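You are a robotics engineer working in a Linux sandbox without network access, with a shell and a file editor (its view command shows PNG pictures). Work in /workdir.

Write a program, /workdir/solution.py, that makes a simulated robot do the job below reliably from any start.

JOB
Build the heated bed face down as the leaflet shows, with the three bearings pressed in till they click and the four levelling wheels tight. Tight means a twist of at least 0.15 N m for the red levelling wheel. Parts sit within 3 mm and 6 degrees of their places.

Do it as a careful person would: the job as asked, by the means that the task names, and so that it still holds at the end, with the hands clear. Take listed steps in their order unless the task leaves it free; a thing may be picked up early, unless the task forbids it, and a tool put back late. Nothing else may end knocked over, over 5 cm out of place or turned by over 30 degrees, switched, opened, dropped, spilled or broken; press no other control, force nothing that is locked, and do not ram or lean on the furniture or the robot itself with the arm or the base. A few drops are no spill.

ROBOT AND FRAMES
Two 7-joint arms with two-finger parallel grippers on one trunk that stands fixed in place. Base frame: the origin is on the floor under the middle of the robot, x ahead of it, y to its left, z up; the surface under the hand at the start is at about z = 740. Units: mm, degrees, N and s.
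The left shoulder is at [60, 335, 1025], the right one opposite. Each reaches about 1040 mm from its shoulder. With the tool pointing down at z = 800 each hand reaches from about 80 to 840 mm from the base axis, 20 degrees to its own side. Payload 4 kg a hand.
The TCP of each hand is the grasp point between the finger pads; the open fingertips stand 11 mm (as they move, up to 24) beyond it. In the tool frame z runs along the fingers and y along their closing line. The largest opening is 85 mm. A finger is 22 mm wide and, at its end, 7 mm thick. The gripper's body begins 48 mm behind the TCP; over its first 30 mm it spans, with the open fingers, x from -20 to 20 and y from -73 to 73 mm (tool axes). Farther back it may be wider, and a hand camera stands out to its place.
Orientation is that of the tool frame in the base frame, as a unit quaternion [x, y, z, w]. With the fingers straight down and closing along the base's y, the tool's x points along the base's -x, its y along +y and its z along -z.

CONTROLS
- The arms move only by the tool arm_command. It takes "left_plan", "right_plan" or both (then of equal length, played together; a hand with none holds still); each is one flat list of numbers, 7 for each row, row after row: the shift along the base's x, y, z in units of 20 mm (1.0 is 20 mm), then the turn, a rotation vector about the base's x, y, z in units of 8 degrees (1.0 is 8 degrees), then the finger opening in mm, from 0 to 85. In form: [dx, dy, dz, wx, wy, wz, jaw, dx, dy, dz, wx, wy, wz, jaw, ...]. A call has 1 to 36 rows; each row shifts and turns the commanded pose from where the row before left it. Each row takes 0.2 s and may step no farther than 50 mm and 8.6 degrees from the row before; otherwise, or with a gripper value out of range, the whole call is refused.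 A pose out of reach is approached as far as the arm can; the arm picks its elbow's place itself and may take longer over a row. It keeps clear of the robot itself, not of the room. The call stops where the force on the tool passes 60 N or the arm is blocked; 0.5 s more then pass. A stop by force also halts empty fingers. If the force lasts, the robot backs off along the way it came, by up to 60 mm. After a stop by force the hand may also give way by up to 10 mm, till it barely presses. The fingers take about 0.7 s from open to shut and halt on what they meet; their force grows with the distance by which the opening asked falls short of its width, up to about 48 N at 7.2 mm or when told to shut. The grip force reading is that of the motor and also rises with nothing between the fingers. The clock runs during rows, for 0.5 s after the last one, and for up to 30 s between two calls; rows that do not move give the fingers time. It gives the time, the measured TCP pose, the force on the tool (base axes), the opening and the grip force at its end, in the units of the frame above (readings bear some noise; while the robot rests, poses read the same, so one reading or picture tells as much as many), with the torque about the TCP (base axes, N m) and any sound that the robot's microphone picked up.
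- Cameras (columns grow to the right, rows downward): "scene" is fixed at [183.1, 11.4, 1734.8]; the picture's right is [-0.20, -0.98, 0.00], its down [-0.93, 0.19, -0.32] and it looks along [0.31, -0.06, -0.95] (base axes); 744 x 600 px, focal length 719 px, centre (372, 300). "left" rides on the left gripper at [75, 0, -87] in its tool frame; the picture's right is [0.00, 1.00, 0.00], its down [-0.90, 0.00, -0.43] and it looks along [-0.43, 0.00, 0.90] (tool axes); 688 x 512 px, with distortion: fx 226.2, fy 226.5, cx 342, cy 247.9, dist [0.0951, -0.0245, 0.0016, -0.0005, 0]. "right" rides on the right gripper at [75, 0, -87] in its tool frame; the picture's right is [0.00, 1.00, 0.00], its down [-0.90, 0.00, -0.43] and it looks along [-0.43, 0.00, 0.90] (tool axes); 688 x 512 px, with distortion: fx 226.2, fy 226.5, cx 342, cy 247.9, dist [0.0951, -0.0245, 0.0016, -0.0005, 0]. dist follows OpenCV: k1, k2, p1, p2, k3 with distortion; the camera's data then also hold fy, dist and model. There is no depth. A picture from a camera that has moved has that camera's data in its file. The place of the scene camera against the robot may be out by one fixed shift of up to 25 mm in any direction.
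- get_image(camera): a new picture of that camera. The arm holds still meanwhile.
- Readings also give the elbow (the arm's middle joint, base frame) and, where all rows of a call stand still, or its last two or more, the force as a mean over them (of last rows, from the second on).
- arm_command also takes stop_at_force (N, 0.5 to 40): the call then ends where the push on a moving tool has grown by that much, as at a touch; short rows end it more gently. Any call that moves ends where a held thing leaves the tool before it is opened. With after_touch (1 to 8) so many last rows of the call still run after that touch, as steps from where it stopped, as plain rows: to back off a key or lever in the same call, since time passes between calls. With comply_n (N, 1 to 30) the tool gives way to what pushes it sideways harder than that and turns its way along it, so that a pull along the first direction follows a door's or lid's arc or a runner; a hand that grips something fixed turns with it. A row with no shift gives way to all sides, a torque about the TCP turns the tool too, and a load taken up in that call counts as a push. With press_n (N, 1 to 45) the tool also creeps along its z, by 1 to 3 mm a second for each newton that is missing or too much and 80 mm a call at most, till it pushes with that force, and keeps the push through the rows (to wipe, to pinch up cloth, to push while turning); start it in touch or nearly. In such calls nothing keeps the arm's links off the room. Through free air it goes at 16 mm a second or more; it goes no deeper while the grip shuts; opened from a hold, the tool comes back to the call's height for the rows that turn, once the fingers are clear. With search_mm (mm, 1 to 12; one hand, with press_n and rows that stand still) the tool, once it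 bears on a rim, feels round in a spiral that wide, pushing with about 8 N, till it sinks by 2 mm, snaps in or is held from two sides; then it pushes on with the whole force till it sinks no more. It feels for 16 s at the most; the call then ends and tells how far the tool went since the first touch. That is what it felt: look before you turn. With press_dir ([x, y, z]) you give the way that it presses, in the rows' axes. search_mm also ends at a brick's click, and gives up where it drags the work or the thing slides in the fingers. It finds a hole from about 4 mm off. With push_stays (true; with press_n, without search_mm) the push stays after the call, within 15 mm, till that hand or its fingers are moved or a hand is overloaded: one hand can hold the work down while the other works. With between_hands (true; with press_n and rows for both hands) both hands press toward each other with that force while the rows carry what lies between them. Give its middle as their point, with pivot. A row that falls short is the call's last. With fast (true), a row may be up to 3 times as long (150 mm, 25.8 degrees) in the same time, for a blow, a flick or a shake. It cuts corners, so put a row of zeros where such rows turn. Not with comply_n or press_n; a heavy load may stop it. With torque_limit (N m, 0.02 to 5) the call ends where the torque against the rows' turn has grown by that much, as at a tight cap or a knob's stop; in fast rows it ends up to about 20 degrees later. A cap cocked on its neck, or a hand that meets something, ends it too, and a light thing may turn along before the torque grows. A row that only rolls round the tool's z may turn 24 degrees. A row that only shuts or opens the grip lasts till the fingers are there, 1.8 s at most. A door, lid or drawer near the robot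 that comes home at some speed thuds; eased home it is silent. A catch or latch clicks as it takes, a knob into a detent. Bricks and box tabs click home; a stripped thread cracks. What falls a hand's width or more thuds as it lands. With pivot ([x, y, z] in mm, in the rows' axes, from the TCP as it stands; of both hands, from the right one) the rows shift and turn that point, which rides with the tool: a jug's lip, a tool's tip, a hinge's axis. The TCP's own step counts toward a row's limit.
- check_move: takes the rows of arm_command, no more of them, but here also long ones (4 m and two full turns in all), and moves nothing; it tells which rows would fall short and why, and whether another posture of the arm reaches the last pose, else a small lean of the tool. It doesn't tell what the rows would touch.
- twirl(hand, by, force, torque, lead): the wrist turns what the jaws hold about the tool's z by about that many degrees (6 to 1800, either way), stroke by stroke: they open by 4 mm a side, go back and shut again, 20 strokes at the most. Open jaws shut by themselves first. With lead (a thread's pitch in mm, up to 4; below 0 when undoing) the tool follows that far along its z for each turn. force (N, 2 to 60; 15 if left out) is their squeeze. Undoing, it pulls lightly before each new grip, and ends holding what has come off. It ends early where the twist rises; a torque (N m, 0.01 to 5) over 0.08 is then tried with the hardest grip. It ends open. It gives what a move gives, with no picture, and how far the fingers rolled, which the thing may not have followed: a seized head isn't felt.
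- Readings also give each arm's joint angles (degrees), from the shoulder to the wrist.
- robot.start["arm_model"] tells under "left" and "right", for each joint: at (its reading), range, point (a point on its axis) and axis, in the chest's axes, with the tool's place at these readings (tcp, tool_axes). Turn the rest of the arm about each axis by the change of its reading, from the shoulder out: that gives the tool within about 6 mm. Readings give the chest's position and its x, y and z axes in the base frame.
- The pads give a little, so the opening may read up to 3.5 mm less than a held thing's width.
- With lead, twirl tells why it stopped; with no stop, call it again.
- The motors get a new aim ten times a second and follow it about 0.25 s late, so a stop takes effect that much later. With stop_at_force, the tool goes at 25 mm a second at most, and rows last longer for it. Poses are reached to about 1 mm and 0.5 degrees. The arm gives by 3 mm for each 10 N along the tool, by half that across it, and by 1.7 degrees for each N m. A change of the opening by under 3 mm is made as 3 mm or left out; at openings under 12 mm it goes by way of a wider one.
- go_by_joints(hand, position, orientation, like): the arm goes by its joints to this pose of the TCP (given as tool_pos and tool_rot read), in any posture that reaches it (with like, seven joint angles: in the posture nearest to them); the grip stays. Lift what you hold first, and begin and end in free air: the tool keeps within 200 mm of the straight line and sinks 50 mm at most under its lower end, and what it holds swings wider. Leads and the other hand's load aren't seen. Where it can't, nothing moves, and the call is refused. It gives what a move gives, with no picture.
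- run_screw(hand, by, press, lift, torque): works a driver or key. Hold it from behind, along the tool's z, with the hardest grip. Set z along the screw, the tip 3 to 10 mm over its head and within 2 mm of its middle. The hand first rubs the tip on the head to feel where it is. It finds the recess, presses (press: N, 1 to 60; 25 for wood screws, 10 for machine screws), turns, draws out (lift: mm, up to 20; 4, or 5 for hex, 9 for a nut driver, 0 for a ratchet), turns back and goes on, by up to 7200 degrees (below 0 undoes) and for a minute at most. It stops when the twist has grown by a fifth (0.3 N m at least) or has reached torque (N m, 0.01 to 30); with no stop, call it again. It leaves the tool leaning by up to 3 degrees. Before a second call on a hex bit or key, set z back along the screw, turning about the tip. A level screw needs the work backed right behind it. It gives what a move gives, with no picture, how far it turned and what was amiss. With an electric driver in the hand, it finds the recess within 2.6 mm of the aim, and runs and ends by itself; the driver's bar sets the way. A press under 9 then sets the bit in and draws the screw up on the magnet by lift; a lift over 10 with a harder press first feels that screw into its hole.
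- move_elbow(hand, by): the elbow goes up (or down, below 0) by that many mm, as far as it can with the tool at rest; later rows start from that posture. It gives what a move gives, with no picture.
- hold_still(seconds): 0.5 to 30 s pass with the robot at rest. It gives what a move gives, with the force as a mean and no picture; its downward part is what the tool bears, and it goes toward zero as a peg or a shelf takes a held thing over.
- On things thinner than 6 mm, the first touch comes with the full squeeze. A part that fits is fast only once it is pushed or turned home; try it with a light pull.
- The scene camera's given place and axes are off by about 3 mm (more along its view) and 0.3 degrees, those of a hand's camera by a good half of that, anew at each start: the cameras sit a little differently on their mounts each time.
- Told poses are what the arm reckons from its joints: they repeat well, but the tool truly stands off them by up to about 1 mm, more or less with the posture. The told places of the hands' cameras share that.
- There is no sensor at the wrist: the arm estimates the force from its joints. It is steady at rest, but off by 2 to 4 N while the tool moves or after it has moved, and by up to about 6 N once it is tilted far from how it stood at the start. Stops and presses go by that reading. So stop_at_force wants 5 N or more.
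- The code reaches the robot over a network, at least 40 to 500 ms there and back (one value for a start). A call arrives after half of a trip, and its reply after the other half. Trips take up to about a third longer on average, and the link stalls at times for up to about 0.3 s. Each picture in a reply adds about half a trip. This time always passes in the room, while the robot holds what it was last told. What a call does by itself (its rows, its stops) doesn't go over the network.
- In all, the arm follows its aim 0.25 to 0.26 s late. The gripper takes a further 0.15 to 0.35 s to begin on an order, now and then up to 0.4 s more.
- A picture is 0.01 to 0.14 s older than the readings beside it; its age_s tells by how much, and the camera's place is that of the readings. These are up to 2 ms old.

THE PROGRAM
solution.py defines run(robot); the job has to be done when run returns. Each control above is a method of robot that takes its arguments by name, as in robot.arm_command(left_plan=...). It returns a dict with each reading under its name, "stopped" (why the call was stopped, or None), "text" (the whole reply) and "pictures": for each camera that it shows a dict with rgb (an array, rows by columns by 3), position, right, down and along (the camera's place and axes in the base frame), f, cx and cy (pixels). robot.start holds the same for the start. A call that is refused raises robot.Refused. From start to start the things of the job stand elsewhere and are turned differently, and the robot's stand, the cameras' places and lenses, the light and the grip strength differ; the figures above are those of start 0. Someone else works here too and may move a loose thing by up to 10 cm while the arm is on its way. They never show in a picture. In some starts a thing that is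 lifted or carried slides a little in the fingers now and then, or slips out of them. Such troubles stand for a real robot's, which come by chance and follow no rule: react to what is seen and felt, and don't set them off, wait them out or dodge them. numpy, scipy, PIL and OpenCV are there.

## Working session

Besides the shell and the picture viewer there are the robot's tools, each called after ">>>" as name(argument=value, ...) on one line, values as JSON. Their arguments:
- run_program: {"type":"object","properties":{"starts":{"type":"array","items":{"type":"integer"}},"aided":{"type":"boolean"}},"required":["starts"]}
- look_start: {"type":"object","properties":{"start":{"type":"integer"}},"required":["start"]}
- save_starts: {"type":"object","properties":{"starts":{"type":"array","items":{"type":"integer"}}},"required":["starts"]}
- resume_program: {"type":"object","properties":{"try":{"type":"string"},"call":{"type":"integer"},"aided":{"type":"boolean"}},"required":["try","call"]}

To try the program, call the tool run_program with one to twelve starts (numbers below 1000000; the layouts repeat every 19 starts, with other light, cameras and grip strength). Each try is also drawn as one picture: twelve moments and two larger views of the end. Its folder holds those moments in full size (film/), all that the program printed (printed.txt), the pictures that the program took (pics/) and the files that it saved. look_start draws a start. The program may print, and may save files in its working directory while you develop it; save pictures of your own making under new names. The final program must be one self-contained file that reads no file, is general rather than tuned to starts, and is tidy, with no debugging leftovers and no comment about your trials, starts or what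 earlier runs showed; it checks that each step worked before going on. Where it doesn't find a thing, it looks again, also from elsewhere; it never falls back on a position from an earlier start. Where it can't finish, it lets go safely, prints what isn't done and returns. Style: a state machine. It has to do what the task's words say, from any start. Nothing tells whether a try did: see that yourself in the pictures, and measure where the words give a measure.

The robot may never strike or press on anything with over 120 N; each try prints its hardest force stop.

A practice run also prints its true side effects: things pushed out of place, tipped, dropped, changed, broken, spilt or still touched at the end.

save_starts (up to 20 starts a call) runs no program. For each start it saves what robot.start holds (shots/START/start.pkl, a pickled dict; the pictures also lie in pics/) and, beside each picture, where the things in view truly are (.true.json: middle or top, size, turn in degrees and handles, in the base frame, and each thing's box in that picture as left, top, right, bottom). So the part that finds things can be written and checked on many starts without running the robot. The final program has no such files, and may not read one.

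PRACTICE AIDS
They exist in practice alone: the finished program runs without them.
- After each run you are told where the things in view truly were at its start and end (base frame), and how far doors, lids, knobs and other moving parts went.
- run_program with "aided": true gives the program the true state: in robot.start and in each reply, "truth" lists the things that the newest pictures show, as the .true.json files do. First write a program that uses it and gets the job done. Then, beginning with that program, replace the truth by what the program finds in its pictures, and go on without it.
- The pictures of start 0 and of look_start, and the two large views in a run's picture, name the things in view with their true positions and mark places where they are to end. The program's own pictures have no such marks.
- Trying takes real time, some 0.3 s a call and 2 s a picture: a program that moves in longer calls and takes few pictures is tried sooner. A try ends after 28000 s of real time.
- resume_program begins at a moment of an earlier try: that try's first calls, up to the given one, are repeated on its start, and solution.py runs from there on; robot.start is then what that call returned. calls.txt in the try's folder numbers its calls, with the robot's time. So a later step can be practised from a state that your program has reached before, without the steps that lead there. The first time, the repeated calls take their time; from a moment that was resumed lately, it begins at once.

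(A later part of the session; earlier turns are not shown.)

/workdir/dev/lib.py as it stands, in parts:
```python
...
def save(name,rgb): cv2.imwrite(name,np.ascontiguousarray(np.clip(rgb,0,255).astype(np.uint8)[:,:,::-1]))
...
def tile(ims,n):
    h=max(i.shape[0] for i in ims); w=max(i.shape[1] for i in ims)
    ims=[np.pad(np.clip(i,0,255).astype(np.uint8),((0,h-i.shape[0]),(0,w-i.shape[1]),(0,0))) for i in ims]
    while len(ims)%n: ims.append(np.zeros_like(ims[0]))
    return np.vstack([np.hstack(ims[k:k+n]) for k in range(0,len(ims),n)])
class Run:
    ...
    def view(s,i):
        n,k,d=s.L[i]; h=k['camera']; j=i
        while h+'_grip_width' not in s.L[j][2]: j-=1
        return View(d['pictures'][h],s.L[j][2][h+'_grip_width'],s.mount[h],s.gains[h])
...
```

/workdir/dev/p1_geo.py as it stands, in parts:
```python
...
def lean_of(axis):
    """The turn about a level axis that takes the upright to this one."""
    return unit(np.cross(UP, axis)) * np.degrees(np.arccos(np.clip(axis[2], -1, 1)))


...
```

```bash
cd /workdir/runs; d=$(ls -d 026*); grep "MOUNT\|grip w\|^PICK" $d/dbg.txt | cut -c1-130 | head -24; awk '/== press_bearings/{p=1} /== start_wheels/{p=0} p' $d/dbg.txt | grep -v " look \|^    rest" | cut -c1-190 | head -70
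```

```text
PICK long spacer right [526.51  -6.24 740.  ] lean [ 0. -0.  0.] grasp 0 0 0 0
MOUNT right [-1.43  1.13  4.88  0.04 -0.04  0.22] [552.52   7.22 740.  ] -98.40438505016485 0.9982456140350877
MOUNT left [ 1.9   1.41 -3.16 -0.19 -0.35  1.56] [549.77   7.94 740.  ] -99.90087981375224 0.9498920086393089
PICK cork pad right [ 713.02 -147.79  740.  ] lean [ 0.  0. -0.] grasp -90 0 0 0
  grip w 42.0 held [-0.19 -0.32 26.95] [-0.36 -0.03 26.95] turn [-0.   -0.    0.05] sup 0.94
PICK cork pad right [ 747.84 -262.24  740.  ] lean [ 0. -0.  0.] grasp 90 0 0 0
  grip w 42.0 held [-0.62 -0.2  25.63] [ 0.6  -0.16 25.63] turn [-0.    0.   -0.01] sup 0.98
PICK cable bracket left [475.23 324.01 740.  ] lean [-0.  0.  0.] grasp 90 0 0 0
  grip w 19.9 held [26.53  0.47 28.77] [26.84 -1.79 28.77] turn [-0.   -0.    1.67] sup 0.80
PICK long spacer left [ 540.52 -110.    740.  ] lean [ 0.  0. -0.] grasp 345 0 0 0
  grip w 13.1 held [-0.26 -0.02 29.97] [-0.17 -3.17 29.97] turn [-0.  0.  0.] sup 0.76
PICK long spacer left [537.85 178.93 740.  ] lean [ 0. -0.  0.] grasp 120 0 0 0
  grip w 13.7 held [ 0.22  0.17 29.44] [ 0.9  -2.83 29.44] turn [ 0. -0. -0.] sup 0.75
PICK long spacer left [525.   306.28 740.  ] lean [-0. -0.  0.] grasp 210 0 0 0
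  grip w 13.7 held [ 0.76 -0.24 30.01] [ 1.27 -3.18 30.01] turn [0. 0. 0.] sup 0.82
PICK short spacer right [ 464.52 -253.75  740.  ] lean [ 0. -0.  0.] grasp 255 0 0 0
  grip w 13.7 held [ 0.33 -0.06 27.77] [-0.09 -0.03 27.77] turn [-0.  0. -0.] sup 0.56
PICK carriage left [714.67 296.49 740.  ] lean [ 0.  0. -0.] grasp 90 0 0 0
  grip w 27.9 held [ 0.67  0.77 29.89] [ 0.69 -2.37 29.89] turn [-0.    0.    0.25] sup 0.68
PICK bearing left [576.4  254.07 744.5 ] lean [ 0. -0.  0.] grasp 90 0 0 0
PICK bearing left [580.7  301.25 744.5 ] lean [-0.  0.  0.] grasp 90 0 0 0
PICK bearing left [572.26  29.66 778.09] lean [0. 0. 0.] grasp 90 0 0 0
PICK bearing left [510.51  23.45 796.13] lean [36. -9.  0.] grasp 0 0.0 0 0.0
PICK bearing left [480.1   32.58 740.  ] lean [0. 0. 0.] grasp 90 0 0 0
== press_bearings call 216 t=372.6
PICK bearing left [576.4  254.07 744.5 ] lean [ 0. -0.  0.] grasp 90 0 0 0
  found bearing [576.3  251.44 744.5 ] shift [-0.09 -2.63 -0.  ] yaw 85.0
FIT bearing [  0. -26.  27.] left
  plate [551.31   9.12 739.93] moved [ 0.07  4.81 -0.07] yaw -99.49 -0.06 sup 0.99 172 [0.05 0.07 0.18 0.07]
  carriage [-0.36 -0.13 20.79] -0.11238653822178435 0.7271214642262895 437
  probe [0. 0.] miss [ 0.23 -0.47] [-0.37 -0.07] left 3.28 of 7.0 F [-2.2  1.4  7.7]
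  plate [551.25   8.94 739.77] moved [-0.06 -0.18 -0.23] yaw -99.52 -0.03 sup 1.00 146 [0.05 0.07 0.27 0.07]
  carriage [-0.37  0.   20.84] -0.14678092338650117 0.7408637873754153 446
  probe [0.  1.2] miss [-0.41 -1.23] [-0.61 -1.53] left 3.20 of 7.0 F [-1.6  2.   6.5]
  plate [551.18   8.82 739.91] moved [-0.07 -0.12 -0.09] yaw -99.54 -0.02 sup 1.00 146 [0.05 0.07 0.27 0.07]
  carriage [-0.33  0.08 20.93] -0.13152971516385037 0.7197346600331676 434
  probe [ 0.  -1.2] miss [-0.49  0.93] [-0.49  1.13] left 2.82 of 7.0 F [-2.5  2.1  6.6]
  plate [551.33   8.98 739.86] moved [ 0.15  0.17 -0.14] yaw -99.41 0.12 sup 1.00 146 [0.05 0.07 0.27 0.07]
  carriage [-0.51  0.57 20.87] 0.009260848946951228 0.744299674267101 457
  probe [1.6 0. ] miss [-1.32  0.1 ] [-1.92  0.3 ] left 2.95 of 7.0 F [-1.5  2.2  5.5]
  plate [551.28   8.78 739.78] moved [-0.06 -0.21 -0.22] yaw -99.43 -0.02 sup 1.00 145 [0.05 0.07 0.27 0.07]
  carriage [-0.51  0.61 20.8 ] 0.0437262364629305 0.6553191489361702 462
  #259 t=421.7 arm_command {'stop_at_force': 6} l [527.4, 13.6, 801.1] F [-0.4, -0.2, 2.0] T [0.17, -0.01, -0.01] w 23.9 | stopped in row 6 (left hand): the force on the tool changed by as m
  probe [-1.6  0. ] miss [1.89 0.11] [ 1.39 -0.09] left 5.40 of 7.0 F [-0.4 -0.2  2. ]
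  plate [551.47   8.99 739.73] moved [ 0.19  0.22 -0.27] yaw -99.44 -0.00 sup 0.99 156 [0.05 0.07 0.26 0.07]
  carriage [-0.49  0.6  20.77] 0.03180094566297953 0.7521079258010118 446
  probe [0.  1.6] miss [-0.57 -1.62] [-0.97 -2.02] left 1.18 of 7.0 F [-0.7 -0.1  1.7]
  plate [552.78   7.48 739.4 ] moved [ 1.32 -1.51 -0.6 ] yaw -99.57 -0.13 sup 1.00 140 [0.15 0.07 0.3  0.09]
  tips touch [ 0.19  0.34 -0.73]
  #272 t=435.7 arm_command {'press_n': 36} l [527.6, 12.2, 804.5] F [-8.3, 7.5, 38.5] T [-0.02, 0.05, 0.01] w 0.0 | heard: snap
  press 36 [ 0.19  0.24 -1.03] [-8.3  7.5 38.5]
  clicked True
== press_bearings call 274 t=438.0
PICK bearing left [580.7  301.25 744.5 ] lean [-0.  0.  0.] grasp 90 0 0 0
  found bearing [579.51 301.73 744.5 ] shift [-1.19  0.48  0.  ] yaw 84.9
FIT bearing [-23.  26.  27.] left
  plate [552.08   5.17 739.73] moved [-0.71 -2.31 -0.27] yaw -99.52 0.05 sup 0.99 148 [0.05 0.08 0.26 0.07]
  carriage [-0.46  0.62 21.38] -0.03585740927391612 0.7247863247863248 424
  probe [0. 0.] miss [0.29 0.48] [ 0.89 -0.12] left 2.97 of 7.0 F [-0.4  0.8  5.2]
  plate [552.21   5.31 739.54] moved [ 0.13  0.14 -0.46] yaw -99.55 -0.03 sup 1.00 155 [0.05 0.08 0.27 0.07]
  carriage [-0.47  0.35 21.4 ] 0.03399149623203357 0.7508361204013378 449
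  probe [0.  1.2] miss [0.12 1.46] [0.32 1.06] left 2.82 of 7.0 F [1.4 0.5 7.7]
  plate [550.33   5.38 739.92] moved [-1.88  0.07 -0.08] yaw -99.47 0.08 sup 1.00 158 [0.05 0.07 0.24 0.07]
  carriage [-0.45 -0.3  21.27] 0.0674697789525851 0.6967213114754098 425
  probe [ 0.  -1.2] miss [-1.02 -1.67] [-0.02 -1.27] left 2.87 of 7.0 F [1.3 0.9 6.1]
  plate [549.5    5.47 739.87] moved [-0.83  0.09 -0.13] yaw -99.40 0.08 sup 0.99 148 [0.05 0.08 0.27 0.07]
  carriage [-0.31 -0.63 21.22] -0.031275013623030645 0.7440677966101695 439
  probe [1.6 0. ] miss [ 1.45 -0.38] [ 1.85 -0.78] left 2.47 of 7.0 F [-1.3 -0.4  5. ]
  plate [549.38   5.25 739.57] moved [-0.12 -0.22 -0.43] yaw -99.41 -0.01 sup 1.00 156 [0.05 0.08 0.28 0.07]
  carriage [-0.32 -0.65 21.23] -0.05126901270239159 0.6717557251908397 440
  probe [-1.6  0. ] miss [-1.24  0.23] [-0.04 -0.67] left 3.43 of 7.0 F [1.8 0.1 6.2]
  plate [547.54   5.88 739.87] moved [-1.84  0.63 -0.13] yaw -99.17 0.23 sup 1.00 146 [0.05 0.08 0.27 0.07]
  carriage [-0.27 -0.66 21.24] -0.05400805267896658 0.7292724196277496 431
  probe [0.  1.6] miss [-0.22  1.92] [0.98 1.92] left 2.44 of 7.0 F [-0.1  1.7  6.1]
  plate [546.91   6.25 739.8 ] moved [-0.63  0.38 -0.2 ] yaw -99.06 0.12 sup 1.00 148 [0.05 0.08 0.26 0.07]
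  carriage [-0.24 -0.67 21.24] -0.06331383631649601 0.7178631051752922 430
  probe [ 0.  -1.6] miss [-0.64 -1.66] [ 0.36 -1.86] left 2.79 of 7.0 F [0.2 0.7 4.5]
  plate [546.76   6.31 739.42] moved [-0.15  0.05 -0.58] yaw -99.03 0.03 sup 1.00 151 [0.05 0.08 0.27 0.07]
  carriage [-0.25 -0.65 21.25] -0.022210470878235355 0.7521222410865874 443
  probe [3. 0.] miss [ 3.01 -0.36] [ 3.41 -0.56] left 3.12 of 7.0 F [-1.1  0.9  5.4]
  plate [546.59   6.23 739.42] moved [-0.18 -0.08 -0.58] yaw -99.05 -0.02 sup 1.00 156 [0.05 0.08 0.26 0.07]
  carriage [-0.28 -0.64 21.28] -0.03131255739850758 0.65424739195231 439
  probe [-3.  0.] miss [-3.15  0.51] [-0.75 -0.39] left 3.15 of 7.0 F [ 1.6 -0.1  5.9]
  plate [543.31   7.6  739.53] moved [-3.28  1.37 -0.47] yaw -98.28 0.77 sup 1.00 151 [0.05 0.08 0.27 0.07]
  carriage [-0.23 -0.67 21.25] -0.007772196974713097 0.7331081081081081 434
  probe [0. 0.] miss [0.01 0.31] [ 0.61 -0.49] left 3.04 of 7.0 F [-0.2  0.1  5.4]
  plate [543.46   9.08 739.37] moved [ 0.16  1.48 -0.63] yaw -98.32 -0.04 sup 1.00 129 [0.14 0.07 0.34 0.1 ]
  #351 t=523.5 arm_command {'stop_at_force': 6} l [573.6, 29.0, 807.2] F [0.8, 0.1, 1.6] T [0.08, -0.11, 0.07] w 0.0 | stopped in row 5 (left hand): the force on the tool changed by as much 
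  tips touch [0.67 0.76 1.46]
  #352 t=525.3 arm_command {'press_n': 36} l [574.1, 28.7, 806.6] F [-5.4, 7.4, 36.2] T [-0.21, 0.0, -0.08] w 0.0 | 
  press 36 [1.17 0.46 0.86] [-5.4  7.4 36.2]
  #353 t=527.2 arm_command {'press_n': 45} l [574.3, 28.4, 806.4] F [-6.5, 8.4, 46.6] T [-0.24, 0.03, -0.09] w 0.0 | 
  press 45 [1.37 0.16 0.66] [-6.5  8.4 46.6]
  clicked False
```

```bash
cd /workdir/dev; awk '/== calibrate/{p=1} /== lay_pads/{p=0} p' ../runs/026_start108/dbg.txt | cut -c1-170; grep -h MOUNT ../runs/022*/dbg.txt | cut -c1-110; cat > t25.py <<'E'
from lib import *
run=sys.argv[1]; R=Run('/workdir/runs/'+run); S=pickle.load(open(f'/workdir/runs/{run}/states.pkl','rb'))
c1=min(k for k,v in S.items() if v[0]=='lay_pads'); pics=[i for i in R.pics if i<=c1][-10:]
for i in pics:
    h=R.L[i][1]['camera']; d=R.L[i-1][2]; p=R.L[i][2]['pictures'][h]; v=R.view(i)
    print(i,h,d[h+'_tool_pos'],v.tool.p,'lean',lean_of(-v.tool.R[:,2]),'age',p.get('age_s'),d[h+'_joint angles'],[(t['centre'],t['yaw']) for t in R.L[i][2].get('truth',[]) if 'plate' in t['name']])
save('/tmp/a.png',tile([R.view(i).rgb*1.2 for i in pics[5:]],3))
E
python3 t25.py 026_start108
```

```text
== calibrate_cameras call 34 t=64.3
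  #36 look right
  plate [551.3    6.12 744.75] moved [-1.01 -3.02  4.75] yaw -98.19 -0.02 sup 0.99 437 [0.04 0.04 0.09 0.05]
  #38 look right
  plate [550.76   8.17 744.77] moved [-0.54  2.05  4.77] yaw -98.15 0.04 sup 0.67 322 [0.05 0.04 0.14 0.06]
  plate [550.76   8.17 744.77] moved [-0.54  2.05  4.77] yaw -98.15 0.04 sup 0.67 322 [0.05 0.04 0.14 0.06]
  plate [550.76   8.17 744.77] moved [-0.54  2.05  4.77] yaw -98.15 0.04 sup 0.67 322 [0.05 0.04 0.14 0.06]
  plate [550.76   8.17 744.77] moved [-0.54  2.05  4.77] yaw -98.15 0.04 sup 0.67 322 [0.05 0.04 0.14 0.06]
  plate [550.76   8.17 744.77] moved [-0.54  2.05  4.77] yaw -98.15 0.05 sup 0.67 322 [0.05 0.04 0.14 0.06]
  #40 look right
  plate [550.8    8.3  745.03] moved [-0.5   2.18  5.03] yaw -98.21 -0.01 sup 0.99 483 [0.06 0.04 0.16 0.06]
  #42 look right
  plate [552.75   9.05 744.56] moved [1.94 0.76 4.56] yaw -98.16 0.05 sup 1.00 448 [0.05 0.04 0.13 0.06]
  #44 look right
  plate [552.75   8.21 740.76] moved [ 0.   -0.84  0.76] yaw -98.17 -0.01 sup 0.58 253 [0.06 0.06 0.12 0.07]
  plate [554.69   7.41 745.26] moved [ 1.94 -1.64  5.26] yaw -98.18 -0.02 sup 0.78 337 [0.05 0.04 0.11 0.06]
  plate [554.69   7.41 745.26] moved [ 1.94 -1.64  5.26] yaw -98.18 -0.02 sup 0.78 337 [0.06 0.04 0.11 0.06]
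  plate [554.68   7.41 745.25] moved [ 1.94 -1.64  5.25] yaw -98.18 -0.02 sup 0.77 334 [0.06 0.04 0.11 0.06]
  plate [484.54 -56.66 740.03] moved [-68.2  -65.72   0.03] yaw -91.57 6.59 sup 0.20 93 [0.13 0.19 0.28 0.14]
  #46 look right
  plate [554.42   7.83 744.96] moved [ 1.68 -1.22  4.96] yaw -98.20 -0.04 sup 0.99 477 [0.05 0.05 0.15 0.06]
  #48 look right
  plate [553.48   5.99 744.72] moved [-0.94 -1.84  4.72] yaw -98.21 -0.01 sup 1.00 486 [0.06 0.04 0.11 0.05]
MOUNT right [-1.43  1.13  4.88  0.04 -0.04  0.22] [552.52   7.22 740.  ] -98.40438505016485 0.9982456140350877
  #52 look left
  plate [552.24   4.85 736.94] moved [-0.29 -2.36 -3.06] yaw -98.26 0.15 sup 1.00 430 [0.05 0.04 0.1  0.06]
  #54 look left
  plate [554.12   7.13 736.62] moved [ 1.89  2.27 -3.38] yaw -98.31 -0.05 sup 0.99 485 [0.05 0.04 0.1  0.05]
  #56 look left
  plate [552.28   9.92 736.8 ] moved [-1.85  2.79 -3.2 ] yaw -98.35 -0.04 sup 1.00 454 [0.05 0.04 0.14 0.06]
  #58 look left
  plate [549.15   9.15 736.4 ] moved [-3.13 -0.77 -3.6 ] yaw -98.37 -0.02 sup 0.99 450 [0.05 0.04 0.09 0.05]
  #60 look left
  plate [548.58   6.54 736.98] moved [-0.57 -2.61 -3.02] yaw -98.34 0.03 sup 0.99 484 [0.06 0.04 0.12 0.05]
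MOUNT left [ 1.9   1.41 -3.16 -0.19 -0.35  1.56] [549.77   7.94 740.  ] -99.90087981375224 0.9498920086393089
MOUNT right [-0.58 -0.05  0.53 -0.06 -0.32  0.02] [549.43   8.98 740.  ] -119.70938514266052 0.996943231441048
MOUNT left [ 0.94  0.54  1.23  0.13 -0.06 -0.01] [548.49   9.86 740.  ] -119.70627141111382 0.9973992197659298
MOUNT right [ 0.45 -0.39  0.32 -0.08 -0.08  0.1 ] [577.65 -70.1  740.  ] 38.776307418326965 0.9969604863221885
MOUNT left [ 1.37 -1.5   2.57 -0.14 -0.31  0.19] [576.63 -70.44 740.  ] 38.759355807023056 0.9969657563935848
MOUNT right [ 0.66 -0.72  1.23 -0.04 -0.14  0.03] [541.67 -92.46 740.  ] -115.08870040987682 0.997817546922741
MOUNT left [-1.66 -0.06  0.62  0.12 -0.18  0.01] [540.02 -92.2  740.  ] -115.06931649361705 0.9982502187226596
MOUNT right [-0.56  0.37  1.77 -0.24 -0.07 -0.12] [545.8  18.4 740. ] 160.5118939476301 0.9965080750763858
MOUNT left [-0.5   0.03  0.61 -0.12 -0.32  0.01] [545.57  19.97 740.  ] 160.4398343885687 0.9991304347826087
MOUNT right [-0.31  1.14  3.75 -0.03 -0.03  0.1 ] [585.09 -94.18 740.  ] -155.83949578141204 0.998251748251748
MOUNT left [ 0.54 -2.47  0.23 -0.03 -0.11 -0.13] [584.04 -94.6  740.  ] -155.7781970302605 0.997428204029147
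MOUNT right [-1.19  0.59  1.66  0.01 -0.16  0.05] [583.63 -55.17 740.  ] -6.297315551099006 0.9964973730297724
MOUNT left [-0.38  0.12  1.86  0.05 -0.16 -0.07] [585.21 -55.99 740.  ] -6.284706361836855 0.9969604863221885
MOUNT right [-1.33 -1.23  3.17 -0.   -0.2   0.13] [567.99  32.49 740.  ] -92.79734609657436 0.9978336221837089
MOUNT left [ 2.38  1.06 -1.28 -0.13 -0.27 -0.14] [567.66  31.97 740.  ] -92.70101329247451 0.9965322930212397
MOUNT right [ 1.99  2.47 -0.43 -0.01 -0.02  0.04] [595.43  43.62 740.  ] -96.38456871551311 0.997870528109029
MOUNT left [ 0.3   0.91  0.47  0.06 -0.14 -0.11] [595.26  42.08 740.  ] -96.26411324863672 0.9978204010462075
MOUNT right [ 0.92  1.52 -0.42  0.11 -0.09  0.26] [471.91  99.42 740.  ] 85.45341375877388 0.9970338983050847
MOUNT left [-2.44  1.26  4.22 -0.2  -0.19  0.14] [471.28  99.87 740.  ] 85.49087200668252 0.9978632478632479
MOUNT right [ 0.09  1.97  0.43 -0.12 -0.09  0.16] [605.5   44.33 740.  ] -96.96878250691876 0.995289079229122
MOUNT left [ 1.43  0.56 -2.47  0.08 -0.24 -0.22] [606.9   44.45 740.  ] -96.73501893351263 0.9986984815618222
40 right [530.8, -44.4, 882.5] [531.09 -43.33 882.73] lean [ 0.06 -0.    0.  ] age 0.099 [20.3, 42.6, -19.8, 77.6, 15.0, 62.3, 77.7] [([553.0, 7.0, 759.0], -98.0)]
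42 right [497.3, -56.4, 867.6] [497.95 -55.39 867.81] lean [-0.06  0.18  0.  ] age 0.109 [31.5, 37.9, -0.6, 87.0, 0.5, 55.2, 17.5] [([553.0, 7.0, 759.0], -98.0)]
44 right [501.0, 74.8, 821.8] [501.83  75.34 822.89] lean [-0.03  0.33  0.  ] age 0.109 [50.5, 51.6, 16.7, 69.4, -15.0, 61.3, -52.5] [([553.0, 7.0, 759.0], -98.0)]
46 right [502.2, 74.4, 882.0] [502.55  75.09 882.47] lean [-0.02  0.3   0.  ] age 0.094 [50.5, 47.6, 17.4, 65.5, -13.7, 69.0, -53.5] [([553.0, 7.0, 759.0], -98.0)]
48 right [507.3, 43.5, 837.0] [507.68  44.12 837.09] lean [-0.31  0.19  0.  ] age 0.094 [56.1, 50.7, 32.5, 73.3, -27.4, 63.9, -111.2] [([553.0, 7.0, 759.0], -98.0)]
52 left [628.9, 40.9, 822.2] [628.83  40.6  822.78] lean [ 0.03  0.17 -0.  ] age 0.102 [8.3, 66.2, -53.1, 56.0, 48.7, 76.8, 137.3] [([553.0, 7.0, 759.0], -98.0)]
54 left [608.9, 16.3, 822.6] [608.63  15.99 822.57] lean [-0.19  0.19  0.  ] age 0.079 [13.7, 61.7, -41.0, 58.3, 37.4, 71.5, 69.1] [([553.0, 7.0, 759.0], -98.0)]
56 left [496.3, 71.6, 867.7] [496.13  71.38 868.01] lean [-0.05  0.19  0.  ] age 0.089 [13.4, 40.5, -28.5, 88.2, 21.7, 56.9, 0.5] [([553.0, 7.0, 759.0], -98.0)]
58 left [471.6, 23.2, 822.6] [471.28  23.12 823.1 ] lean [-0.03 -0.01  0.  ] age 0.086 [31.9, 41.7, -7.6, 90.1, 6.8, 48.5, -63.6] [([553.0, 7.0, 759.0], -98.0)]
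60 left [598.3, -26.9, 837.1] [597.75 -27.11 837.18] lean [-0.22 -0.01  0.  ] age 0.086 [37.2, 56.4, 9.5, 54.6, -8.6, 69.4, -120.2] [([553.0, 7.0, 759.0], -98.0)]
```

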